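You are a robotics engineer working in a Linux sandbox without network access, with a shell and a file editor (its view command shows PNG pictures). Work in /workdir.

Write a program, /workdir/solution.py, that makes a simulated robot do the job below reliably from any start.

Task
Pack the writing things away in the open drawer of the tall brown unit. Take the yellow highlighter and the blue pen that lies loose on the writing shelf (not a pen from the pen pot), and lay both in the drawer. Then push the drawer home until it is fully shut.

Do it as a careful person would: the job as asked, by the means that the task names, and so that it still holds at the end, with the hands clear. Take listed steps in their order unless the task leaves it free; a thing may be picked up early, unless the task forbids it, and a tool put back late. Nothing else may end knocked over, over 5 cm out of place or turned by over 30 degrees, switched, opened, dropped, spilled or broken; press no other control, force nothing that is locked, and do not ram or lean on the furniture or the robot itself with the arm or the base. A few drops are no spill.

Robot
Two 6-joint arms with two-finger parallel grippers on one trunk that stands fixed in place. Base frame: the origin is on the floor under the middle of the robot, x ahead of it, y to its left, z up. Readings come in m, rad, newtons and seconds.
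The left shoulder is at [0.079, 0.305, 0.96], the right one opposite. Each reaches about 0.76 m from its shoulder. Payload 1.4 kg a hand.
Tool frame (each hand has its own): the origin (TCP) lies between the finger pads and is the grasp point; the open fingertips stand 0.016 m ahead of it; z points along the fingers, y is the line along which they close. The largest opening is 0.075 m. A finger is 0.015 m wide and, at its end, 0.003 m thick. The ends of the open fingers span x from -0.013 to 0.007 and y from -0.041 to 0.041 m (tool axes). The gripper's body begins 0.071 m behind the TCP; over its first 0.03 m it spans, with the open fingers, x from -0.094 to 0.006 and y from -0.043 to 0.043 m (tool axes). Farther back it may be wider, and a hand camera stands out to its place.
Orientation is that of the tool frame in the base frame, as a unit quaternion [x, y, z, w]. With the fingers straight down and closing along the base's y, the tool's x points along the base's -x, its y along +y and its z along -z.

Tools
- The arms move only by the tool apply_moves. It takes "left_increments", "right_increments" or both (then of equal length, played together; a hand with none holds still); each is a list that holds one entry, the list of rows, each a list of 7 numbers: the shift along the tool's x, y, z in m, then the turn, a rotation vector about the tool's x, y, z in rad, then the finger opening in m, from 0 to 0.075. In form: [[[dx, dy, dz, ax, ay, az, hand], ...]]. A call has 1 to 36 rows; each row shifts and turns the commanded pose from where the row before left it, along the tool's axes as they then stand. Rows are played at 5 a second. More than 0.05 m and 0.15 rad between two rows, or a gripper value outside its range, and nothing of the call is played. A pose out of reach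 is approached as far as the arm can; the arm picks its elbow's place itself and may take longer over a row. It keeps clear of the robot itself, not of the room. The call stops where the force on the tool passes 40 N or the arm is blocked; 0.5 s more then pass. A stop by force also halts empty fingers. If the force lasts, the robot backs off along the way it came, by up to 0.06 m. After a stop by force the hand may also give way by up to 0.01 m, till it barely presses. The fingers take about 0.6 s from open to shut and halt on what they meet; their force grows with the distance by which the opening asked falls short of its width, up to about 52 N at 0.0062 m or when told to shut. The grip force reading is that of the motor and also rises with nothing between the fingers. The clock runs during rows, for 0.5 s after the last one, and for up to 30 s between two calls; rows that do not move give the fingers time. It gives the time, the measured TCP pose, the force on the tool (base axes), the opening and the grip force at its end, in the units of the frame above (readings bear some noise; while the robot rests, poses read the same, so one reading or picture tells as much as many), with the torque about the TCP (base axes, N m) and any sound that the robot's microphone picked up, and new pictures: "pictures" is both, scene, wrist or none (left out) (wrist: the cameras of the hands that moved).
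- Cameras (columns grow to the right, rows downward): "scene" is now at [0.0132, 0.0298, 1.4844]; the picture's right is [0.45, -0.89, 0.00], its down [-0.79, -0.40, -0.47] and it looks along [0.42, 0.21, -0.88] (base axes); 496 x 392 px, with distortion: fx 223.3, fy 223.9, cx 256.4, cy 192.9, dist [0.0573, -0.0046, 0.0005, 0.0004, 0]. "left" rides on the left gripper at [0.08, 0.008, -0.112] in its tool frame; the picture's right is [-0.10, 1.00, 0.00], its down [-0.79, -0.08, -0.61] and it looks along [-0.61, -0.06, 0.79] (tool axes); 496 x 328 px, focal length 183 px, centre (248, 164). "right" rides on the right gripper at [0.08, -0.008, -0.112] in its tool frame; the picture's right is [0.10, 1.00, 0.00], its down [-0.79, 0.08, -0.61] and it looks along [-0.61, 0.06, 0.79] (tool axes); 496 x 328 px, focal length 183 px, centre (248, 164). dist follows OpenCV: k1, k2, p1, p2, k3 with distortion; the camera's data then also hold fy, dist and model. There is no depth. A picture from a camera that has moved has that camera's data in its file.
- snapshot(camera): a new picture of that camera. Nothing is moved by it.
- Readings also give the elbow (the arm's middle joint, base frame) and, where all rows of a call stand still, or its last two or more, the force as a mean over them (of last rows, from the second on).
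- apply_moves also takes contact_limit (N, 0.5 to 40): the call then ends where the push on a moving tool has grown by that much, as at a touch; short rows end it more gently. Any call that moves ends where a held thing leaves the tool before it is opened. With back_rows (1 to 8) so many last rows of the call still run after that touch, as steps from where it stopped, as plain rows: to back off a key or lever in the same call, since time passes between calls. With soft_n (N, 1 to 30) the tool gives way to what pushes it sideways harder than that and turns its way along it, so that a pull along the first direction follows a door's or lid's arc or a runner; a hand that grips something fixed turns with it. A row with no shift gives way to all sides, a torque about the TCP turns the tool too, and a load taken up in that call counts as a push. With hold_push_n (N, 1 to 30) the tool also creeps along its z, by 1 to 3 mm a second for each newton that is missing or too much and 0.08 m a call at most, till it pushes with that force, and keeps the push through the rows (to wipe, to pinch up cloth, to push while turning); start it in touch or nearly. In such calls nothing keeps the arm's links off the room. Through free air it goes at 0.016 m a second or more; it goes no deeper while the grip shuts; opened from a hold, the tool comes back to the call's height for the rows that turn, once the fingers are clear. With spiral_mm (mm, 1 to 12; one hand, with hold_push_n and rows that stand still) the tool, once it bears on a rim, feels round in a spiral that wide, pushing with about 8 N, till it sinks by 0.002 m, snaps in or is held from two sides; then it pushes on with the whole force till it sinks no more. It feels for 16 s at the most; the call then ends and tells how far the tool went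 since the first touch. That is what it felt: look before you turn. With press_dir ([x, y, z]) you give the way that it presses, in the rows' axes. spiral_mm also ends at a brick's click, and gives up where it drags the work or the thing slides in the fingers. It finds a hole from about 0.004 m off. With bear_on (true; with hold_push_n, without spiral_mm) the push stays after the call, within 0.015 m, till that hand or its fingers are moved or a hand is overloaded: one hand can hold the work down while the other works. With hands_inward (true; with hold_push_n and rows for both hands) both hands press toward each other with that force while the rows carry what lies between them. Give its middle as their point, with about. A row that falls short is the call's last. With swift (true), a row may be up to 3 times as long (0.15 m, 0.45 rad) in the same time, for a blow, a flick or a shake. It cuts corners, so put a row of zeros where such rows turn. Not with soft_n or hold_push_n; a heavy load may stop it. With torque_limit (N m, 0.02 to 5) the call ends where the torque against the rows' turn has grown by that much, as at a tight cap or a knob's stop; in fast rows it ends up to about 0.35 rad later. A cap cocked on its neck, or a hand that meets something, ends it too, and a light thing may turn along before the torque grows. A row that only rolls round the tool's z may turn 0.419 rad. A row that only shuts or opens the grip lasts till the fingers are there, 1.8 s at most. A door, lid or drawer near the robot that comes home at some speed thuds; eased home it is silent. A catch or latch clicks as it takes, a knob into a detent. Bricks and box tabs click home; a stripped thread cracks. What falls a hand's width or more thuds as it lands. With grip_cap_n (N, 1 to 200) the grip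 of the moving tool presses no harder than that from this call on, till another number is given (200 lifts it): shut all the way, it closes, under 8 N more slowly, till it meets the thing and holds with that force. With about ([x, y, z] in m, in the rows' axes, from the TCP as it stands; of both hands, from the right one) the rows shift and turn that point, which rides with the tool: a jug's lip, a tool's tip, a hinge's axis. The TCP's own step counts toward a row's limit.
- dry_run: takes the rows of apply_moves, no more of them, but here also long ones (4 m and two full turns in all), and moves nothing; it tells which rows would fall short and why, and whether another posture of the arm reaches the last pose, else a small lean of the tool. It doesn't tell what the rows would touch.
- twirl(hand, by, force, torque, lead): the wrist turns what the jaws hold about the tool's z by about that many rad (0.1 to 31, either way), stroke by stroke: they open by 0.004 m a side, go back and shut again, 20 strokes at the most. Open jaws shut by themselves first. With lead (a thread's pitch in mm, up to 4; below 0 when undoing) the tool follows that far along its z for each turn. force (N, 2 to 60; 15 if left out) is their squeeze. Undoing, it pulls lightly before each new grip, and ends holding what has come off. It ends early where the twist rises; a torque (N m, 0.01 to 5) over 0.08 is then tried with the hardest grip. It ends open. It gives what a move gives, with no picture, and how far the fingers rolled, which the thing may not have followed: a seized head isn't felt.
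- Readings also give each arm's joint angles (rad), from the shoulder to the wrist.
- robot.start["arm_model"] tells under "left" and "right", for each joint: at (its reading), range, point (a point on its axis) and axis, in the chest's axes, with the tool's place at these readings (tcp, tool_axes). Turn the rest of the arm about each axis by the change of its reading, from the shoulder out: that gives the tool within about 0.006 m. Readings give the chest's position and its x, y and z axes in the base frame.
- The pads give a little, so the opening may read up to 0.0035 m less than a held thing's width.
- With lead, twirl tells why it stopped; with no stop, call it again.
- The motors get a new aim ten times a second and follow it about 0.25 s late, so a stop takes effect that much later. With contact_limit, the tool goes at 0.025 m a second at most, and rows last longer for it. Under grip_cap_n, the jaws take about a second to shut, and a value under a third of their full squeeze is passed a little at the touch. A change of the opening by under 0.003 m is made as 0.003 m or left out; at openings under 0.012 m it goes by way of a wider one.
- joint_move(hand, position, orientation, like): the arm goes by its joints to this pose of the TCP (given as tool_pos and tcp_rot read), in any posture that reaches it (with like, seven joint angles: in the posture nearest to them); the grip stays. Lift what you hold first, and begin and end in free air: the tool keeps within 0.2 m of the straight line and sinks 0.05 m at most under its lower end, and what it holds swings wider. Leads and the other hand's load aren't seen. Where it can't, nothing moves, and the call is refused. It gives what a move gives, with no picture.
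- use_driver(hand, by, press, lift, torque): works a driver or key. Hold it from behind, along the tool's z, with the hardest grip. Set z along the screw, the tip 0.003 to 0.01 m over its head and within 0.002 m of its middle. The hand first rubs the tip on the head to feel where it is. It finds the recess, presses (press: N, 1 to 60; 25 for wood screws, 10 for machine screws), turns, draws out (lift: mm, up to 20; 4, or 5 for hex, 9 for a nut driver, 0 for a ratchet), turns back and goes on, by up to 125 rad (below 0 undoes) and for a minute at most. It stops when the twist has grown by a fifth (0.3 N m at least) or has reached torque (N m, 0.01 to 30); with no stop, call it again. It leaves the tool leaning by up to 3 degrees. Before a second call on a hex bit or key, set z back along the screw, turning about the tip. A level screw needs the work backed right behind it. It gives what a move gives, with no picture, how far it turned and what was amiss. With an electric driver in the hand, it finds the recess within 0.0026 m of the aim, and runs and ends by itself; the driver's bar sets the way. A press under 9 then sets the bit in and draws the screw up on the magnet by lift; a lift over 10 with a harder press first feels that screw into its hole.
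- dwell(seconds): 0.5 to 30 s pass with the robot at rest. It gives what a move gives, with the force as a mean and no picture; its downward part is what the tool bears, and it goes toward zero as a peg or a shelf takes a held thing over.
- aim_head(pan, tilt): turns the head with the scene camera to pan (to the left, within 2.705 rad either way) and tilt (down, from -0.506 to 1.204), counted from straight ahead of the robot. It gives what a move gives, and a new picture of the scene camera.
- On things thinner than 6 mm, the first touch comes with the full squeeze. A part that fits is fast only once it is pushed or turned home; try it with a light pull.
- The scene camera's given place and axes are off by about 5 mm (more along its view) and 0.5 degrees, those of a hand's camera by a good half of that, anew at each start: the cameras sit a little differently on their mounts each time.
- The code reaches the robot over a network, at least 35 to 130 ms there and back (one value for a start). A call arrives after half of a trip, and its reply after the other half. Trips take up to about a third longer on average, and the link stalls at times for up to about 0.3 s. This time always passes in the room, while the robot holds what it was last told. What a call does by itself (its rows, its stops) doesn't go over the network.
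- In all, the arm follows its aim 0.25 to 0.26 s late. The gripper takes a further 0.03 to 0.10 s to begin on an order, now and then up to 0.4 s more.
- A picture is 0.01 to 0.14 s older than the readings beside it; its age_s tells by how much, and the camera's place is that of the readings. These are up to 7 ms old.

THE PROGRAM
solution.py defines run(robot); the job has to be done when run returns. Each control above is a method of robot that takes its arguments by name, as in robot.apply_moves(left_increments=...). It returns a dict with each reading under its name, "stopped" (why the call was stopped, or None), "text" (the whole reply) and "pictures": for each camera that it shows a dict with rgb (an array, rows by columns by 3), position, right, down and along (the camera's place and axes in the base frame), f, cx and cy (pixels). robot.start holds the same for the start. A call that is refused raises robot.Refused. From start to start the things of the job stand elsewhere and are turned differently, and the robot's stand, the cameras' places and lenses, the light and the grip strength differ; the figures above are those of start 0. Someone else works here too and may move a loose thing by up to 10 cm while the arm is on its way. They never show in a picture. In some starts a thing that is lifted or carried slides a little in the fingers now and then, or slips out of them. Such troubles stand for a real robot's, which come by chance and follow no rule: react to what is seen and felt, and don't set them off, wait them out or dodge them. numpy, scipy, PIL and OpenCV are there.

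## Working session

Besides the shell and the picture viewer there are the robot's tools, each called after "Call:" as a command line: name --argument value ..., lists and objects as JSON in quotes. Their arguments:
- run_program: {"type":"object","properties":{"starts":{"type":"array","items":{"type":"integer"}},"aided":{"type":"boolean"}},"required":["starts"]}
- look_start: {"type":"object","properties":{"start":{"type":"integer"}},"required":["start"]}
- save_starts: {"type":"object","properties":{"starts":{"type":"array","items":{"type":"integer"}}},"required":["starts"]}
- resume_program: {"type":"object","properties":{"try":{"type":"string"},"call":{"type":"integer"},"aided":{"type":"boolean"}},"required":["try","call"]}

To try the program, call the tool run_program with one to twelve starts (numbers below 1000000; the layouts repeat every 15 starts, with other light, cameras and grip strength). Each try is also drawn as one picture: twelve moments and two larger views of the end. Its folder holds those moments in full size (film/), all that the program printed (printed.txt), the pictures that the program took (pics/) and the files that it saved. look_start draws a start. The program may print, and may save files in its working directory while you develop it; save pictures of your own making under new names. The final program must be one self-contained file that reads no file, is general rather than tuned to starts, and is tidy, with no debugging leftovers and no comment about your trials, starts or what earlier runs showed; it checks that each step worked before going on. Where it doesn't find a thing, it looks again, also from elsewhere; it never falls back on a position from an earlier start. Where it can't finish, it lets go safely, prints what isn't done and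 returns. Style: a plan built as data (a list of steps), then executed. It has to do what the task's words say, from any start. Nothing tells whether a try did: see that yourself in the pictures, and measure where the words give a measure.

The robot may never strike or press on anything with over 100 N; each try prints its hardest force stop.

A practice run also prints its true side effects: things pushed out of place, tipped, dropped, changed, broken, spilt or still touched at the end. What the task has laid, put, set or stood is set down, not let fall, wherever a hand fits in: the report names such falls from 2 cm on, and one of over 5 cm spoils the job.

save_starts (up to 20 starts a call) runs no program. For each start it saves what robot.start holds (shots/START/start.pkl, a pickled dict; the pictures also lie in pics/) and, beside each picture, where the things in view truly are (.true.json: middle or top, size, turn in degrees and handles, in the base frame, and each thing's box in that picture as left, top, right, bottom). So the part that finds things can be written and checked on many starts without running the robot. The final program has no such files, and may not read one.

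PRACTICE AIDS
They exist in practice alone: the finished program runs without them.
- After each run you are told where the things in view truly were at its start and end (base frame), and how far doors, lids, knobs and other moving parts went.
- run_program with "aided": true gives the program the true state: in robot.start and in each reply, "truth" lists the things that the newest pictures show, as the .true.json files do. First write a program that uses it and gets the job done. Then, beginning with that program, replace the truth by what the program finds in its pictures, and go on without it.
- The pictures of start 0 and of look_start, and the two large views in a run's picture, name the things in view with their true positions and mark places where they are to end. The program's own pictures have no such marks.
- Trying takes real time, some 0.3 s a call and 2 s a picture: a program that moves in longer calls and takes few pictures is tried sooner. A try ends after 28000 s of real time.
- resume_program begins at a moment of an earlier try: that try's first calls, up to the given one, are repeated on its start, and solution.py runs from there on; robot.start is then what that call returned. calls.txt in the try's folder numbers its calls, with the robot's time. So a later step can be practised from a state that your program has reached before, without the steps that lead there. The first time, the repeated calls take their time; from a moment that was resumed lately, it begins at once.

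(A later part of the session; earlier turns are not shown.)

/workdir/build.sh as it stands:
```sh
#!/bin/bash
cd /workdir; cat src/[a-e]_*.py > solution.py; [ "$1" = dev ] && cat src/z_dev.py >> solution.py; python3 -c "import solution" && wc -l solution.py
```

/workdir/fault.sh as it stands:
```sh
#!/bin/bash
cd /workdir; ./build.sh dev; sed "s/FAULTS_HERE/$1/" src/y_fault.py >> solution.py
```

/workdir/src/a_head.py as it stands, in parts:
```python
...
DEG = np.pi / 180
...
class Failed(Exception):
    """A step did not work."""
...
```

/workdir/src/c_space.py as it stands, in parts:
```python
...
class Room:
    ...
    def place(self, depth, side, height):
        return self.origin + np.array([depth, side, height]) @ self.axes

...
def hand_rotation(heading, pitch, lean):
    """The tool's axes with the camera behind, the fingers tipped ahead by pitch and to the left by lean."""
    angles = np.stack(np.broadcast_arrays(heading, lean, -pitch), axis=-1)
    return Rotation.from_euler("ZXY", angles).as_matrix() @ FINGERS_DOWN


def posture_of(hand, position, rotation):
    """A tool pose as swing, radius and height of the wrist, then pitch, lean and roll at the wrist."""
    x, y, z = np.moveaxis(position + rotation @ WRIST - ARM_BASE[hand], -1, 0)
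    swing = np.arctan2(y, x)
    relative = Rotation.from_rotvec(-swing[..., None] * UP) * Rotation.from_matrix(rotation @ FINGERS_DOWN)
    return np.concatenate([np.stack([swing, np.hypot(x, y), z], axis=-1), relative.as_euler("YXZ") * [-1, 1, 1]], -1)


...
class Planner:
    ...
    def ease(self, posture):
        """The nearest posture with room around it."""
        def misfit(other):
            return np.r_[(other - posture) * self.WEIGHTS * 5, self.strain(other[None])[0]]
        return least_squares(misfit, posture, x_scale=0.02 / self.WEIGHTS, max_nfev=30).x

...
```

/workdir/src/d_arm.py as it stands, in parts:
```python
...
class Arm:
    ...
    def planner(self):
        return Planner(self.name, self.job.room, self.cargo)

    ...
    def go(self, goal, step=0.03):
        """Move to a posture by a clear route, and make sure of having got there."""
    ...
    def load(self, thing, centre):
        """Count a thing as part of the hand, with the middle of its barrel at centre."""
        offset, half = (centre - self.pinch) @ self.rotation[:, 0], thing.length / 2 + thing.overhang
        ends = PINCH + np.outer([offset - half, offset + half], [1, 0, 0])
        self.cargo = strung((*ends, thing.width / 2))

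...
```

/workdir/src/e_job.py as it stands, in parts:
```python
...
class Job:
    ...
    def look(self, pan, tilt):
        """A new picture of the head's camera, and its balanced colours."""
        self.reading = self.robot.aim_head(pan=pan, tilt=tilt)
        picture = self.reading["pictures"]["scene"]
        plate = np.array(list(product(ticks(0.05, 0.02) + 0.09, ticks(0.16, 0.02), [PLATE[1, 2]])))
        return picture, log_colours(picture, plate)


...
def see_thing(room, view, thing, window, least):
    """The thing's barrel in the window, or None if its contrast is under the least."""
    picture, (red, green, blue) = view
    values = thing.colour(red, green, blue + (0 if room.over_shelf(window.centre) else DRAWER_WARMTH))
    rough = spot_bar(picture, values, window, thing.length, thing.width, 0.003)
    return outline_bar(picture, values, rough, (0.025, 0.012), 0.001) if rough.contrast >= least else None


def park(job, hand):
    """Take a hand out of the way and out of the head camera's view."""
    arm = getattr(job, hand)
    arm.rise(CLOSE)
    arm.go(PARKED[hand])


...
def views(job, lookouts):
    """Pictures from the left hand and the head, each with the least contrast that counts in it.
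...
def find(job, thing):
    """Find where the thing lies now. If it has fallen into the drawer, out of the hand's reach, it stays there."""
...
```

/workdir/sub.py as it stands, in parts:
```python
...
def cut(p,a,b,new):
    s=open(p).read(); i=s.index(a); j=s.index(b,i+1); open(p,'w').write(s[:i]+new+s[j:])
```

```bash
cd /workdir && cat src/e_job.py src/z_dev.py src/y_fault.py; cat sm.py lv.py pic.py tail.py sl.py sub.py
```

```text
# ---------------------------------------------------------------------------- the steps

# colour: the map that shows the thing's barrel; length and width: of that barrel;
# overhang: how far its tip may stand out; opening: of the fingers around it; slot: its depth in the drawer.
Thing = namedtuple("Thing", "name colour length width overhang opening slot")
HIGHLIGHTER = Thing("highlighter", vivid_yellow, 0.11, 0.017, 0.006, 0.038, -0.068)
PEN = Thing("pen", vivid_blue, 0.08, 0.011, 0.052, 0.032, -0.106)

# A pose of the hand, with its position on the floor, to be taken at any height.
Pose = namedtuple("Pose", "position rotation pitch")

PARKED = {"left": posture_of("left", np.array([0.10, 0.52, 0.96]), hand_rotation(50 * DEG, 0, 0)),
          "right": posture_of("right", np.array([0.24, -0.42, 1.0]), hand_rotation(-30 * DEG, 0, 0))}
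HEAD_VIEWS = [(0.4, 0.95), (0.0, 0.95), (0.8, 0.95), (0.4, 0.75)]
SHELF_LOOKOUTS = [(0.02, 0.42, 0), (0.03, 0.55, -70), (0.05, 0.62, 60), (0.15, 0.42, 0)]
DRAWER_LOOKOUTS = [(-0.11, 0.12, -90), (-0.12, 0.02, -60)]
LYING = 0.738
HOVER, HALFWAY, CLOSE, PUSHING = 0.885, 0.825, 0.785, 0.78
FAINT, PLAIN = 0.12, 0.25
DRAWER_WARMTH = 0.17
NARROW_PLAY = 0.012
EMPTY_TOUCH, LOADED_TOUCH = (7, 14, 14, 20), (18, 20, 25)


class Job:
    """The robot, and what is known so far."""

    def __init__(self, robot):
        self.robot, self.reading = robot, robot.start
        self.left, self.right = Arm(self, "left"), Arm(self, "right")
        self.room = self.sighting = self.grasp = None
        self.stowed, self.mistaken = {}, set()

    def look(self, pan, tilt):
        """A new picture of the head's camera, and its balanced colours."""
        self.reading = self.robot.aim_head(pan=pan, tilt=tilt)
        picture = self.reading["pictures"]["scene"]
        plate = np.array(list(product(ticks(0.05, 0.02) + 0.09, ticks(0.16, 0.02), [PLATE[1, 2]])))
        return picture, log_colours(picture, plate)


def see_drawer(picture, colours):
    """The room frame from the open drawer's pale inside, or None."""
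    rough = spot_bar(picture, pale_wood(*colours), Bar(np.array([0.55, 0.05, FRONT_TOP]), 0.0, 0.5, 0.7),
                     0.40, 0.185, 0.006)
    bar = outline_bar(picture, colours[1], rough, (0.04, 0.035), 0.002)
    if bar.contrast < PLAIN or abs(bar.length - 2 * (DRAWER_HALF_WIDTH + DRAWER_WALL)) > 0.03:
        return None
    angle = bar.angle % np.pi - 90 * DEG
    side = level(angle + 90 * DEG)
    ray = bar.centre - picture["position"]
    rim_shift = ray * (DRAWER_RIM - FRONT_TOP) / ray[2] @ side
    return Room((bar.centre + bar.width / 2 * level(angle) + rim_shift * side) * [1, 1, 0], angle, bar.width)


def see_thing(room, view, thing, window, least):
    """The thing's barrel in the window, or None if its contrast is under the least."""
    picture, (red, green, blue) = view
    values = thing.colour(red, green, blue + (0 if room.over_shelf(window.centre) else DRAWER_WARMTH))
    rough = spot_bar(picture, values, window, thing.length, thing.width, 0.003)
    return outline_bar(picture, values, rough, (0.025, 0.012), 0.001) if rough.contrast >= least else None


def park(job, hand):
    """Take a hand out of the way and out of the head camera's view."""
    arm = getattr(job, hand)
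    arm.rise(CLOSE)
    arm.go(PARKED[hand])


def glimpse_drawer(job, _):
    """Place the furniture roughly, if the drawer already shows, so that the left arm can keep off it."""
    job.room = see_drawer(*job.look(*HEAD_VIEWS[0]))


def survey(job, _):
    """Measure the drawer, and the mug that stands close to the things."""
    for head in HEAD_VIEWS:
        picture, colours = job.look(*head)
        room = see_drawer(picture, colours)
        if room:
            mug = spot_upright(picture, cream_glaze(*colours), room.shelf_window(SHELF_TOP),
                               MUG_TOP - SHELF_TOP, MUG_RADIUS)
            room.mug = mug.centre if mug.contrast > PLAIN else None
            job.room = room
            return
    raise Failed("no open drawer is in view")


def views(job, lookouts):
    """Pictures from the left hand and the head, each with the least contrast that counts in it.

    The hand looks from where it is, then makes way for the head, then goes from one lookout to the next.
    """
    arm, room = job.left, job.room
    yield arm.look(), PLAIN
    park(job, "left")
    yield job.look(*HEAD_VIEWS[0]), FAINT
    for depth, side, heading in lookouts:
        rotation = hand_rotation(room.angle + heading * DEG, 10 * DEG, 0)
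        with suppress(Failed):
            arm.go(arm.planner.ease(posture_of("left", room.place(depth, side, 0.93), rotation)))
        yield arm.look(), PLAIN
        yield job.look(*HEAD_VIEWS[0]), FAINT


def search(job, thing, windows, lookouts):
    """The first sight of the thing in one of the windows. Once a faint sight has misled, only plain ones count."""
    for view, least in views(job, lookouts):
        for window in windows:
            if seen := see_thing(job.room, view, thing, window, PLAIN if thing in job.mistaken else least):
                return seen
    raise Failed(f"the {thing.name} does not show from any side")


def find(job, thing):
    """Find where the thing lies now. If it has fallen into the drawer, out of the hand's reach, it stays there."""
    arm, room = job.left, job.room
    if arm.holds(thing):
        put_back(job)
    arm.opening, arm.cargo, job.grasp = thing.opening, None, None
    job.sighting = search(job, thing, [room.shelf_window(LYING), room.drawer_window(LYING)],
                          SHELF_LOOKOUTS + DRAWER_LOOKOUTS)
    if not room.over_shelf(job.sighting.centre):
        arm.opening = thing.width + NARROW_PLAY
        try:
            choose_grasp(job)
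        except Failed:
            print(f"The {thing.name} fell into the drawer and is left where it lies.")
            job.stowed[thing] = job.sighting


def choose_grasp(job):
    """The pinch across the barrel that leaves the hand most room, and is near its middle and upright."""
    sighting = job.sighting
    leans = ticks(12 if job.room.over_shelf(sighting.centre) else 21, 3) * DEG
    flip, pitch, lean, shift = np.array(list(product((0, np.pi), np.arange(0, 21, 5) * DEG, leans, ticks(0.02, 0.01)))).T
    rotation = hand_rotation(sighting.angle + flip, pitch, lean)
    position = sighting.centre + shift[:, None] * level(sighting.angle) - rotation @ PINCH
    planned = job.grasp.rotation if job.grasp else hand_rotation(job.room.angle - 90 * DEG, 10 * DEG, 0)
    change = Rotation.from_matrix(planned.T @ rotation).magnitude()
    dislike = (pitch - 10 * DEG) ** 2 + 1.5 * lean**2 + 100 * shift**2 + 0.1 * change
    heights = job.room.support(sighting.centre) + FINGERTIP, PAPERS_TOP + FINGERTIP, CLOSE
    ranked = job.left.planner.best(position, rotation, heights, dislike)
    if not ranked:
        raise Failed("the hand has no room to grip there")
    job.grasp = Pose(position[ranked[0]] * [1, 1, 0], rotation[ranked[0]], pitch[ranked[0]])
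    return job.grasp


def hover(arm, pose, height, step):
    """Go to a height over a pose; well above the furniture, to the nearest posture with room around it."""
    goal = posture_of(arm.name, pose.position + height * UP, pose.rotation)
    arm.go(arm.planner.ease(goal) if height > CLOSE else goal, step)


def approach(job, thing):
    """Come down over the thing in stages, looking at each. If it has shifted, go up and begin anew."""
    arm, stages, stage = job.left, (HOVER, HALFWAY, CLOSE), 0
    choose_grasp(job)
    for _ in range(4 * len(stages)):
        before, grasp = job.sighting, job.grasp
        hover(arm, grasp, stages[stage], step=0.015 if stage else 0.03)
        job.sighting = see_thing(job.room, arm.look(), thing, before._replace(length=0.26, width=0.26), PLAIN)
        if job.sighting is None:
            job.mistaken.add(thing)
            raise Failed(f"the {thing.name} is not where it was seen")
        turn = Rotation.from_matrix(grasp.rotation.T @ choose_grasp(job).rotation).magnitude()
        shifted = np.linalg.norm(job.sighting.centre - before.centre) > 0.03 or turn > 25 * DEG
        if shifted and stage:
            hover(arm, grasp, HOVER, step=0.015)
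        stage = 0 if shifted else stage + 1
        if stage == len(stages):
            return
    raise Failed(f"the {thing.name} does not lie still")


def grip(job, thing):
    """Set the fingers down on both sides of the thing, close them and lift it."""
    arm, room, opening = job.left, job.room, job.left.opening
    hover(arm, job.grasp, CLOSE - 0.005, step=0.008)
    arm.touch_down(room.support(arm.position), EMPTY_TOUCH)
    seen = see_thing(room, arm.look(), thing, job.sighting._replace(centre=arm.pinch, length=0.12, width=0.06), PLAIN)
    if seen is None or abs((arm.pinch - seen.centre) @ arm.rotation[:, 1]) > (opening - thing.width) / 2:
        raise Failed(f"the {thing.name} is not between the fingers")
    arm.slide(arm.position + (thing.width / 2 - 0.004) * UP)
    arm.set_fingers(0)
    if arm.holds(thing):
        arm.load(thing, seen.centre)
        arm.rise(HALFWAY)
    if not arm.holds(thing):
        arm.set_fingers(opening)
        raise Failed(f"the fingers did not keep hold of the {thing.name}")


def choose_place(job, thing):
    """The pose near the thing's slot that lays it level, along the drawer's front and clear of what lies there."""
    room = job.room
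    shift, side, tilt, lean = np.array(list(product(
        (0, -0.012, 0.025, 0.045), np.arange(0, 0.09, 0.02), ticks(6, 3) * DEG, ticks(15, 3) * DEG))).T
    pitch = job.grasp.pitch + tilt
    rotation = hand_rotation(room.angle - 90 * DEG, pitch, lean)
    pinch = room.place(thing.slot, 0, LYING) + np.c_[shift, side] @ room.axes[:2]
    dislike = 120 * np.abs(shift) + 15 * tilt**2 + lean**2 + 10 * (side - 0.06) ** 2
    for bar in job.stowed.values():
        half = bar.length / 2 * level(bar.angle)
        dislike += 10 * (rod_distance(pinch, bar.centre - half, bar.centre + half) < 0.027)
    position = pinch - rotation @ PINCH
    ranked = job.left.planner.best(position, rotation, (DRAWER_FLOOR + FINGERTIP, CLOSE), dislike)
    if not ranked:
        raise Failed("the hand has no room in the drawer")
    return Pose(position[ranked[0]] * [1, 1, 0], rotation[ranked[0]], pitch[ranked[0]])


def carry(job, thing):
    """Bring the thing over the drawer, and see how it sits in the fingers now and what lies below."""
    arm, room = job.left, job.room
    hover(arm, choose_place(job, thing), HOVER, step=0.025)
    if not arm.holds(thing):
        raise Failed(f"the {thing.name} is no longer in the fingers")
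    view = arm.look()
    if seen := see_thing(room, view, thing, Bar(arm.pinch, room.angle, 0.02, 0.14), FAINT):
        arm.load(thing, seen.centre)
    for other, bar in job.stowed.items():
        job.stowed[other] = see_thing(room, view, other, room.drawer_window(LYING), PLAIN) or bar


def release(arm, opening):
    arm.set_fingers(opening)
    arm.cargo = None
    arm.rise(CLOSE + 0.01)


def lay(job, thing):
    """Set the thing down on the drawer's floor and let go."""
    arm, place = job.left, choose_place(job, thing)
    hover(arm, place, CLOSE, step=0.012)
    arm.touch_down(DRAWER_FLOOR, LOADED_TOUCH)
    if arm.position[2] > DRAWER_FLOOR + FINGERTIP + 0.02:
        arm.rise(HALFWAY)
        raise Failed("the hand does not get down to the drawer's floor")
    release(arm, thing.width + NARROW_PLAY)
    hover(arm, place, HOVER, step=0.03)


def confirm(job, thing):
    """See that the thing lies inside the drawer."""
    job.stowed[thing] = search(job, thing, [job.room.drawer_window(LYING)], DRAWER_LOOKOUTS)


def put_back(job):
    """Set what the left hand holds down where it was taken."""
    arm = job.left
    hover(arm, job.grasp, CLOSE, step=0.025)
    arm.touch_down(job.room.support(arm.position), LOADED_TOUCH)
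    release(arm, 0.032)


def push_home(job, _):
    """Push the drawer's front with the shut fingertips, beside its handle, until it gives no more."""
    arm, room = job.right, job.room
    arm.opening = 0
    side, pitch = np.array(list(product((0.085, -0.085), np.arange(46, 71, 3) * DEG))).T
    start = room.place(-room.gap - 0.07, 0, PUSHING) + side[:, None] * room.axes[1]
    rotation = hand_rotation(room.angle, pitch, 0)
    ranked = arm.planner.best(start, rotation, (PUSHING,), 0.5 * (pitch - 70 * DEG) ** 2 + 0.05 * (side < 0))
    if not ranked:
        raise Failed("the hand has no room in front of the drawer")
    arm.go(posture_of("right", start[ranked[0]], rotation[ranked[0]]))
    home = room.place(-FINGERTIP - 0.003, side[ranked[0]], PUSHING)
    level_push = hand_rotation(room.angle, 70 * DEG, 0)
    arm.slide(home - 0.1 * room.axes[0], level_push, step=0.005, contact_limit=25)
    for limit in (22, 25, 30, 35, 40):
        before = room.local(arm.position)[0]
        stopped = arm.slide(home + 0.045 * room.axes[0], level_push, step=0.003, contact_limit=limit)
        depth = room.local(arm.position)[0]
        shut = bool(stopped) and depth - before < 0.002 and depth > room.local(home)[0] - 0.025
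        if shut:
            break
    arm.slide(arm.position - 0.08 * room.axes[0])
    if not shut:
        raise Failed("the drawer does not come home")


def confirm_shut(job, _):
    """See that none of the drawer's pale inside shows."""
    picture, colours = job.look(*HEAD_VIEWS[0])
    window = job.room.drawer_window(FRONT_TOP)
    view = top_view(picture, pale_wood(*colours), window.centre, window.angle,
                    ticks(window.length / 2 + 0.01, 0.003), ticks(window.width / 2, 0.005))
    if np.median(view, axis=0).max() > PLAIN:
        raise Failed("the drawer still stands open")


# ---------------------------------------------------------------------------- the plan

# back: the aim of the step to go back to when this one fails; None tries the same step again.
Step = namedtuple("Step", "aim action argument back", defaults=[None, None])
TRIES = 4


def packing(thing):
    finding, carrying = f"find the {thing.name}", f"carry the {thing.name} to the drawer"
    return [Step(finding, find, thing),
            Step(f"bring the hand over the {thing.name}", approach, thing, finding),
            Step(f"pick up the {thing.name}", grip, thing, finding),
            Step(carrying, carry, thing, finding),
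            Step(f"lay the {thing.name} in the drawer", lay, thing, carrying),
            Step(f"see the {thing.name} in the drawer", confirm, thing, finding)]


PLAN = [
    Step("take the right hand out of the view", park, "right"),
    Step("look for the furniture", glimpse_drawer),
    Step("take the left hand out of the view", park, "left"),
    Step("measure the drawer", survey),
    *packing(HIGHLIGHTER),
    *packing(PEN),
    Step("take the left hand away", park, "left"),
    Step("push the drawer home", push_home),
    Step("take the right hand away", park, "right"),
    Step("see that the drawer is shut", confirm_shut, None, "push the drawer home"),
]


def give_up(job):
    """Set down whatever is held, and take both hands away as far as that can be done."""
    clearing = [Step("take the left hand away", park, "left"), Step("take the right hand away", park, "right")]
    for step in clearing:
        try:
            if job.left.holds(HIGHLIGHTER) or job.left.holds(PEN):
                put_back(job)
            step.action(job, step.argument)
        except (Failed, job.robot.Refused) as error:
            print(f"Could not {step.aim}: {error}.")


def run(robot):
    job, failures, index = Job(robot), Counter(), 0
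    aims = [step.aim for step in PLAN]
    while index < len(PLAN):
        step = PLAN[index]
        try:
            if step.argument not in job.stowed:
                step.action(job, step.argument)
            index += 1
        except (Failed, robot.Refused) as error:
            print(f"Could not {step.aim}: {error}.")
            failures[step.aim] += 1
            if failures[step.aim] == TRIES:
                give_up(job)
                print("Not done: " + "; ".join(aims[index:]) + ".")
                return
            index = aims.index(step.back or step.aim)
    print("Done: the highlighter and the pen lie in the drawer, and it is shut.")


# ---- dev wrapper
import pickle, time
_run = run
_LOG = []
def _note(*a): _LOG.append(('note', a, None))
class _Proxy:
    def __init__(s, r): s.r = r; s.start = r.start; s.Refused = r.Refused; _LOG.append(('start', {}, r.start))
    def __getattr__(s, n):
        f = getattr(s.r, n)
        def g(**k):
            out = f(**k); _LOG.append((n, k, out)); return out
        return g
def _wrap(step):
    def act(job, arg):
        _note('step', step.aim)
        try: step.action(job, arg)
        except Exception as e:
            _note('fail', step.aim, str(e)); raise
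        finally:
            _note('state', step.aim, job.room and dict(vars(job.room)), job.sighting and tuple(job.sighting), job.grasp and tuple(job.grasp))
    return step._replace(action=act)
PLAN = [_wrap(s) for s in PLAN]
_see = see_thing
def see_thing(room, view, thing, window, least):
    r = _see(room, view, thing, window, least); _note('see', thing.name, r and tuple(r)); return r
def run(robot):
    try: _run(_Proxy(robot))
    finally: pickle.dump(_LOG, open('log.pkl', 'wb'))

# ---- practice only: open the fingers once, part way through a step
_FAULTS = FAULTS_HERE
_play = Arm.play
def _faulty(self, rows, **o):
    step = next((k[1] for n, k, r in reversed(_LOG) if n == 'note' and k[0] == 'step'), '')
    for f in _FAULTS:
        if step.startswith(f[0]) and self.opening == 0 and np.any(np.array(rows)[:, :6]):
            _FAULTS.remove(f); i = min(int(len(rows) * f[1]), len(rows) - 3); print('opened at row', i, 'of', len(rows))
            _play(self, [r[:6] + [0.03 if j >= i else 0] for j, r in enumerate(rows[:i + 3])], **o)
            _play(self, [[0] * 7] * 3)
            return 'the held thing left the tool'
    return _play(self, rows, **o)
Arm.play = _faulty
# one-line digest per try
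import pickle,sys,glob,re,numpy as np
from lv import *
for f in sorted(glob.glob(f'runs/{sys.argv[1]}_*'),key=lambda f:int(f.split('start')[1])):
    s=int(f.split('start')[1])
    try: L=pickle.load(open(f+'/log.pkl','rb'))
    except Exception: print(s,'no log'); continue
    ev=[]; step=''; prev=None
    for name,k,r in L:
        if name=='note':
            if k[0]=='step': step=k[1]; prev=None if 'find' in step else prev
            if k[0]=='fail': ev.append(f'FAIL[{k[1]}: {k[2][:60]}]')
            if k[0]=='see' and k[2]:
                c=loc(s,k[2][0])
                if 'over' in step and prev is not None and np.linalg.norm(c-prev)>0.03: ev.append(f'moved {k[1][:3]} {prev[:2]}->{c[:2]}')
                prev=c
        elif name=='apply_moves':
            h='left' if 'left_increments' in k else 'right'
            if r['stopped'] and 'asked' not in r['stopped']: ev.append(f'STOP[{step[:22]} {loc(s,r[h+"_tool_pos"])} {r["stopped"][:55]} {r.get("heard")}]')
            elif r.get('heard') and 'push' not in step: ev.append(f'heard {r["heard"]} in {step}')
            last=r
    print(s,s%15,'t%.0f'%last['clock'],*ev)
import pickle,sys,re,glob,numpy as np
from geo import toR,toB
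for f in 'a_head b_vision c_space'.split(): exec(open(f'src/{f}.py').read())
np.set_printoptions(precision=3,suppress=True,linewidth=200)
def loc(s,p): return toR(s,p)-[0.224,0,0]
def things(r):
    tr=r.get('truth') or []
    return {t['name']:t for t in (tr['things'] if isinstance(tr,dict) else tr) if t['name'] in('pen','highlighter') and t.get('tilt',0)<45 or t['name']=='desk unit bottom drawer'}
def show(f,pat='',nmax=1000):
    s=int(re.search(r'start(\d+)',f)[1]); L=pickle.load(open(f+'/log.pkl','rb')); T={}; n=0; step=''; out=[]
    for name,k,r in L:
        if name=='note':
            if k[0]=='step': step=k[1]; line='== '+step
            elif k[0]=='see':
                line=f'   see {k[1]} '
                if k[2]:
                    c,a,Ln,W,co=k[2]; line+=f'{loc(s,c)} ang {a/DEG%360:.0f} L {Ln:.3f} W {W:.3f} c {co:.2f}'
                    if k[1] in T: t=T[k[1]]; line+=f' true {loc(s,t["centre"])} {t["yaw"]}'
            elif k[0]=='state':
                if 'measure' not in k[1] and 'furn' not in k[1]: continue
                line='   room '+(f'{loc(s,k[2]["origin"])} {k[2]["angle"]/DEG:.1f} gap {k[2]["gap"]:.3f} mug {None if k[2]["mug"] is None else loc(s,k[2]["mug"])}' if k[2] else 'None')
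            else: line='   '+str(k)
        else:
            if name!='start': n+=1
            T.update(things(r)); line=None
            if name=='dry_run' and 'short' in r['text']: line=f'{n} DRY '+r['text'][:150]
            if name=='apply_moves':
                h='left' if 'left_increments' in k else 'right'; R=Rotation.from_quat(r[h+'_tcp_rot']).as_matrix()
                e=Rotation.from_matrix(R@FINGERS_DOWN).as_euler('ZXY')/DEG
                line=f'{n} {h[0]} t{r["clock"]:.0f} rows {len(k[h+"_increments"][0])} {loc(s,r[h+"_tool_pos"])} head {e[0]:.0f} lean {e[1]:.0f} pitch {-e[2]:.0f} w {r[h+"_grip_width"]:.4f} F {r[h+"_ft_force"]} {k.get("contact_limit","")} {(r["stopped"] or "")[:90].replace("the force on the tool changed by as much as was asked","touch")} {r.get("heard","")}'
        if line and re.search(pat,step): out.append(line)
    print('\n'.join(out[:nmax]))
if __name__=='__main__': show(glob.glob(f'runs/{sys.argv[1]}')[0],*(sys.argv[2:3]),*map(int,sys.argv[3:4]))
import pickle,sys,numpy as np
from PIL import Image
ims=[]
for a in sys.argv[1:]:
    run,n0=a.split(':'); L=pickle.load(open(f'runs/{run}/log.pkl','rb')); n=0
    for name,k,r in L:
        if name not in('note','start'):
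            n+=1
            if n>=int(n0) and r.get('pictures'): im=next(iter(r['pictures'].values()))['rgb']; ims.append(np.pad(im,((0,392-im.shape[0]),(0,0),(0,0)))); break
while len(ims)%3: ims.append(ims[0]*0)
Image.fromarray(np.vstack([np.hstack(ims[i:i+3]) for i in range(0,len(ims),3)])).save('view/a.png')
# log from the first failure of a given step on
import sys,io,contextlib,glob
from lv import *
b=io.StringIO()
with contextlib.redirect_stdout(b): show(glob.glob(f'runs/{sys.argv[1]}')[0])
L=[l for l in b.getvalue().split('\n') if l.strip() not in('see pen','see highlighter') or len(sys.argv)>4]
i=next(i for i,l in enumerate(L) if "'fail'" in l and sys.argv[2] in l)
print('\n'.join(l[:150] for l in L[i-2:i+int(sys.argv[3])]))
import pickle,glob,re,numpy as np
from lv import *
for f in sorted(glob.glob('runs/*_start*')):
    s=int(re.search(r'start(\d+)',f)[1])
    try: L=pickle.load(open(f+'/log.pkl','rb'))
    except Exception: continue
    step=''; ev=[]; 
    if len(L[0])!=3: continue
    for name,k,r in L:
        if name=='note' and k[0]=='step': step=k[1]
        if name=='apply_moves' and 'left_increments' in k:
            rows=k['left_increments'][0]
            if rows[-1][6]==0 and not np.any(np.array(rows)[:,:6]): ev.append(f'G(z{r["left_tool_pos"][2]:.3f} w{r["left_grip_width"]*1000:.1f} f{r["left_finger_force"]:.0f})')
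            if r['stopped'] and 'held thing' in r['stopped']: ev.append(f'SLIP{loc(s,r["left_tool_pos"])}')
    print(f[5:],s%15,*ev)
def sub(p,*pairs):
    s=open(p).read()
    for a,b in pairs:
        assert s.count(a)==1,(p,a,s.count(a)); s=s.replace(a,b)
    open(p,'w').write(s)
def cut(p,a,b,new):
    s=open(p).read(); i=s.index(a); j=s.index(b,i+1); open(p,'w').write(s[:i]+new+s[j:])
```

```bash
cd /workdir && python3 lv.py 021_start27 '' 45 | cut -c1-170; ls runs/021_start27; python3 pic.py 021_start27:5 021_start27:7 021_start27:10 021_start27:11 021_start27:14 021_start27:17
```

```text
== take the right hand out of the view
2 r t4 rows 19 [-0.678 -0.09   0.999] head -30 lean -0 pitch 0 w 0.0325 F [2.1, -1.0, 1.4]   
== look for the furniture
   room [-0.007  0.     0.   ] 44.5 gap 0.188 mug None
== take the left hand out of the view
5 l t10 rows 12 [-0.113  0.675  0.96 ] head 50 lean 0 pitch -0 w 0.0325 F [1.9, 1.9, 1.5]   
== measure the drawer
   room [-0.007  0.001  0.   ] 45.0 gap 0.188 mug [0.137 0.511 0.72 ]
== find the highlighter
   see highlighter [0.226 0.371 0.738] ang 48 L 0.124 W 0.021 c 0.40
== bring the hand over the highlighter
9 l t16 rows 17 [0.211 0.373 0.887] head 48 lean -1 pitch 23 w 0.0384 F [-7.1, -3.2, -2.0]   
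   see highlighter 
   ('fail', 'bring the hand over the highlighter', 'the highlighter is not where it was seen')
== find the highlighter
   see highlighter [0.194 0.354 0.738] ang 49 L 0.062 W 0.016 c 0.26
== bring the hand over the highlighter
13 l t19 rows 3 [0.183 0.359 0.88 ] head 49 lean 0 pitch 16 w 0.0384 F [2.0, 1.6, 1.1]   
   see highlighter [0.171 0.356 0.738] ang 48 L 0.096 W 0.017 c 0.43
16 l t22 rows 5 [0.163 0.356 0.82 ] head 49 lean 0 pitch 14 w 0.0384 F [3.9, 2.9, 0.2]   
   see highlighter [0.16  0.361 0.738] ang 49 L 0.124 W 0.017 c 0.50
19 l t24 rows 4 [0.152 0.361 0.781] head 49 lean 0 pitch 14 w 0.0384 F [5.4, 2.5, -0.6]   
   see highlighter [0.166 0.366 0.738] ang 49 L 0.130 W 0.018 c 0.48
== pick up the highlighter
22 l t26 rows 3 [0.162 0.361 0.788] head 49 lean -0 pitch 16 w 0.0384 F [-2.5, -1.7, -0.4]   
23 l t28 rows 20 [0.162 0.361 0.773] head 49 lean -1 pitch 16 w 0.0384 F [2.8, 0.9, -0.4] 7 stopped in row 7 (left hand): touch; the c 
24 l t32 rows 16 [0.166 0.361 0.761] head 49 lean -1 pitch 17 w 0.0384 F [-6.0, -2.0, 10.5] 14  
25 l t34 rows 3 [0.166 0.361 0.763] head 49 lean -1 pitch 17 w 0.0384 F [-2.6, -1.3, 0.9]   
   see highlighter [0.149 0.367 0.756] ang 50 L 0.111 W 0.014 c 0.43
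27 l t35 rows 1 [0.163 0.362 0.764] head 49 lean -1 pitch 16 w 0.0384 F [-2.4, -1.3, -1.4]   
28 l t36 rows 4 [0.163 0.361 0.764] head 49 lean -1 pitch 16 w 0.0158 F [0.1, 0.4, 0.5]   
29 l t38 rows 7 [0.16  0.363 0.815] head 49 lean -0 pitch 15 w 0.0158 F [0.1, 0.0, -1.9]   
== carry the highlighter to the drawer
31 l t49 rows 28 [-0.1    0.122  0.891] head -50 lean 16 pitch 19 w 0.0296 F [-6.1, 3.6, -0.8]   thud
32 l t51 rows 3 [-0.099  0.122  0.892] head -50 lean 16 pitch 19 w 0.0000 F [-4.6, 3.3, -1.1]   
   ('fail', 'carry the highlighter to the drawer', 'the left arm did not arrive (the held thing left the tool)')
== find the highlighter
   see highlighter 
   see highlighter 
35 l t59 rows 22 [-0.118  0.671  0.962] head 50 lean 1 pitch -0 w 0.0380 F [0.7, -1.9, -1.7]   
   see highlighter 
   see highlighter 
38 l t63 rows 11 [0.011 0.423 0.932] head 45 lean -1 pitch 10 w 0.0380 F [-4.0, -1.8, -1.3]   
   see highlighter 
   see highlighter 
calls.txt
film
film.png
log.pkl
pics
printed.txt
solution.py
```

View /workdir/view/a.png

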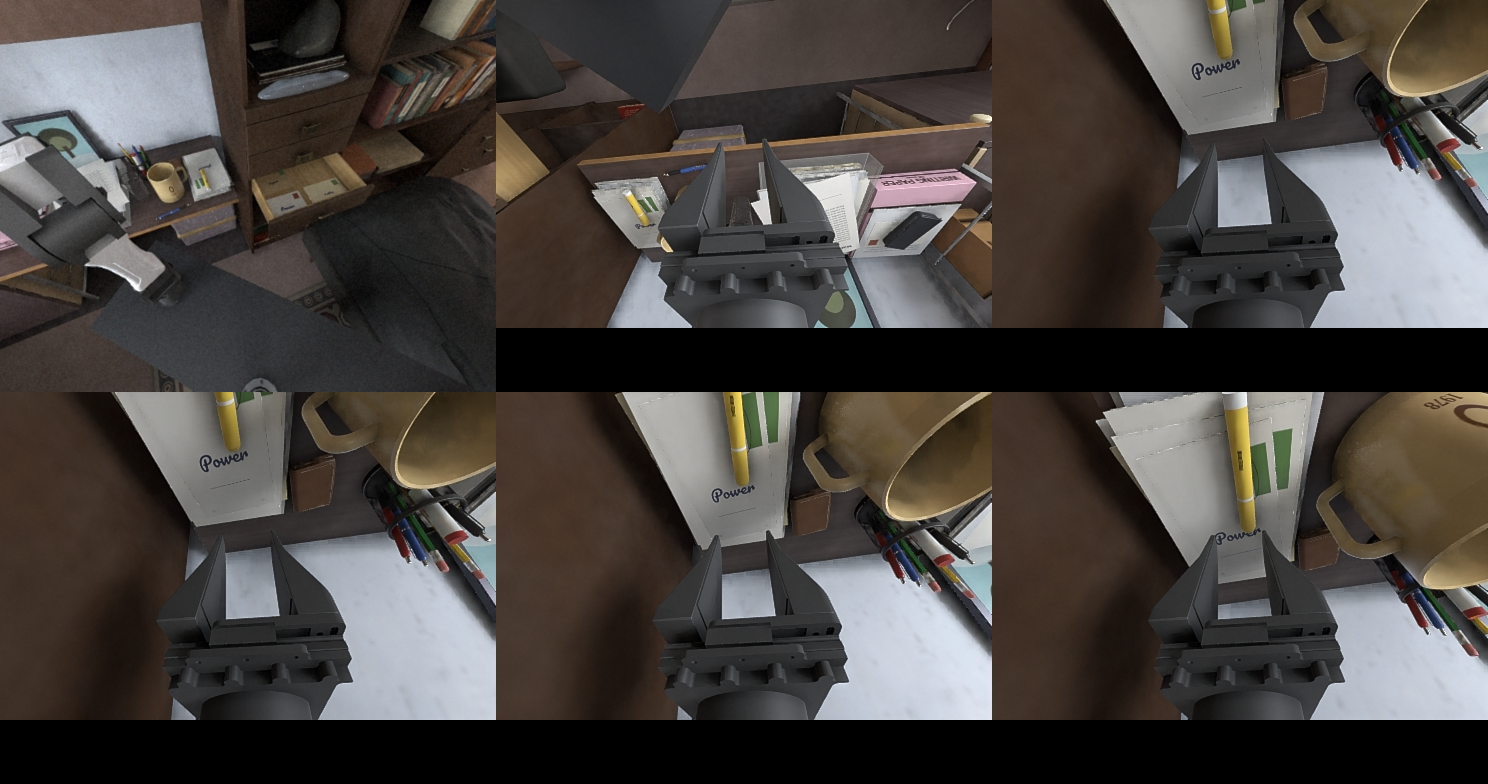

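```bash
cd /workdir && python3 - <<'E'
from sub import *
cut('src/e_job.py','def views(job, lookouts):','def find(job, thing):','''def views(job, lookouts):
    """Pictures from the left hand and the head, each with the least contrast and the reach that count in it.

    The hand looks from where it is, then makes way for the head, then goes from one lookout to the next.
    """
    arm, room = job.left, job.room
    yield arm.look(), PLAIN, HAND_SIGHT
    park(job, "left")
    yield job.look(*HEAD_VIEWS[0]), FAINT, np.inf
    for depth, side, heading in lookouts:
        rotation = hand_rotation(room.angle + heading * DEG, 10 * DEG, 0)
        with suppress(Failed):
            arm.go(arm.planner.ease(posture_of("left", room.place(depth, side, 0.93), rotation)))
        yield arm.look(), PLAIN, HAND_SIGHT
        yield job.look(*HEAD_VIEWS[0]), FAINT, np.inf


def search(job, thing, windows, lookouts):
    """The first sight of the thing in one of the windows. Once a sight has misled, only plain ones count."""
    for view, least, reach in views(job, lookouts):
        for window in windows:
            seen = see_thing(job.room, view, thing, window, PLAIN if thing in job.mistaken else least)
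            if seen and np.linalg.norm(seen.centre - view[0]["position"]) < reach:
                return seen
    raise Failed(f"the {thing.name} does not show from any side")


''')
cut('src/e_job.py','PARKED = {','class Job:','''PARKED = {"left": posture_of("left", np.array([0.10, 0.52, 0.96]), hand_rotation(50 * DEG, 0, 0)),
          "right": posture_of("right", np.array([0.24, -0.42, 1.0]), hand_rotation(-30 * DEG, 0, 0))}

# Where to look from: pan and tilt of the head; depth, side and heading (in degrees) of the left hand.
HEAD_VIEWS = [(0.4, 0.95), (0.0, 0.95), (0.8, 0.95), (0.4, 0.75)]
SHELF_LOOKOUTS = [(0.02, 0.42, 0), (0.03, 0.55, -70), (0.05, 0.62, 60), (0.15, 0.42, 0)]
DRAWER_LOOKOUTS = [(-0.11, 0.12, -90), (-0.12, 0.02, -60)]

LYING = 0.738                                                  # height of a thing on the shelf or in the drawer
HOVER, HALFWAY, CLOSE, PUSHING = 0.885, 0.825, 0.785, 0.78     # heights of the tool
FAINT, PLAIN = 0.12, 0.25                                      # contrasts of a sight
HAND_SIGHT = 0.42                                              # the hand's camera places farther things too roughly
DRAWER_WARMTH = 0.17                                           # the blue that the wood takes from light in the drawer
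NARROW_PLAY = 0.012                                            # room around a thing between the fingers in the drawer
EMPTY_TOUCH, LOADED_TOUCH = (7, 14, 14, 20), (18, 20, 25)      # force limits of the tries to touch down


''')
E
python3 - <<'E'
import pickle,glob,re,numpy as np
import os; os.chdir('/workdir')
from lv import *
# distance from camera for every accepted sight in find/confirm steps
for f in sorted(glob.glob('runs/02[01]_*')):
    s=int(re.search(r'start(\d+)',f)[1]); L=pickle.load(open(f+'/log.pkl','rb')); step=''; out=[]
    for name,k,r in L:
        if name=='note':
            if k[0]=='step': step=k[1]
            if k[0]=='see' and k[2] and re.match('find|see',step): out.append(f"{step[:8]}:{cam}:{np.linalg.norm(k[2][0]-pos):.2f}/c{k[2][4]:.2f}")
        elif r.get('pictures'):
            cam,p=next(iter(r['pictures'].items())); pos=np.array(p['position'])
    print(f,*out)
E
```

```text
runs/020_start15 find the:scene:0.98/c0.30 find the:scene:0.86/c0.21 see the :left:0.27/c0.47 find the:scene:0.92/c0.22 find the:left:0.45/c0.14 find the:left:0.45/c0.18 find the:left:0.44/c0.14 find the:left:0.45/c0.14
runs/020_start16 find the:scene:0.95/c0.36 find the:scene:0.90/c0.34 find the:scene:0.90/c0.31 find the:left:0.33/c0.18
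runs/020_start19 find the:scene:0.92/c0.32 find the:scene:0.87/c0.29 see the :left:0.27/c0.48 find the:scene:0.87/c0.13 find the:left:0.32/c0.15
runs/020_start23 find the:scene:0.92/c0.37 find the:scene:0.83/c0.37 see the :left:0.27/c0.49 find the:left:0.35/c0.51 find the:left:0.30/c0.28 find the:left:0.31/c0.27 find the:left:0.30/c0.27 find the:left:0.31/c0.28
runs/020_start27 find the:scene:1.01/c0.28 find the:scene:1.00/c0.27 find the:scene:0.92/c0.27 find the:scene:0.92/c0.32 see the :left:0.26/c0.45 find the:scene:0.94/c0.21 find the:left:0.32/c0.37 see the :left:0.25/c0.41
runs/020_start28 find the:scene:1.01/c0.34 find the:scene:0.97/c0.36 see the :left:0.26/c0.48 find the:scene:0.96/c0.21 find the:scene:0.88/c0.21 see the :left:0.26/c0.35
runs/021_start15 find the:left:0.49/c0.41
runs/021_start16 find the:left:0.51/c0.38
runs/021_start19 find the:left:0.48/c0.45
runs/021_start23 find the:left:0.48/c0.46
runs/021_start27 find the:left:0.61/c0.40 find the:left:0.24/c0.26
runs/021_start28 find the:left:0.52/c0.41 find the:scene:0.87/c0.20 find the:left:0.20/c0.34 see the :left:0.26/c0.36 find the:scene:0.96/c0.21 find the:left:0.26/c0.44 see the :left:0.27/c0.51
```

```bash
cd /workdir && ./fault.sh "[('carry the high', 0.93), ('carry the pen', 0.93)]"
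```

```text
906 solution.py
```

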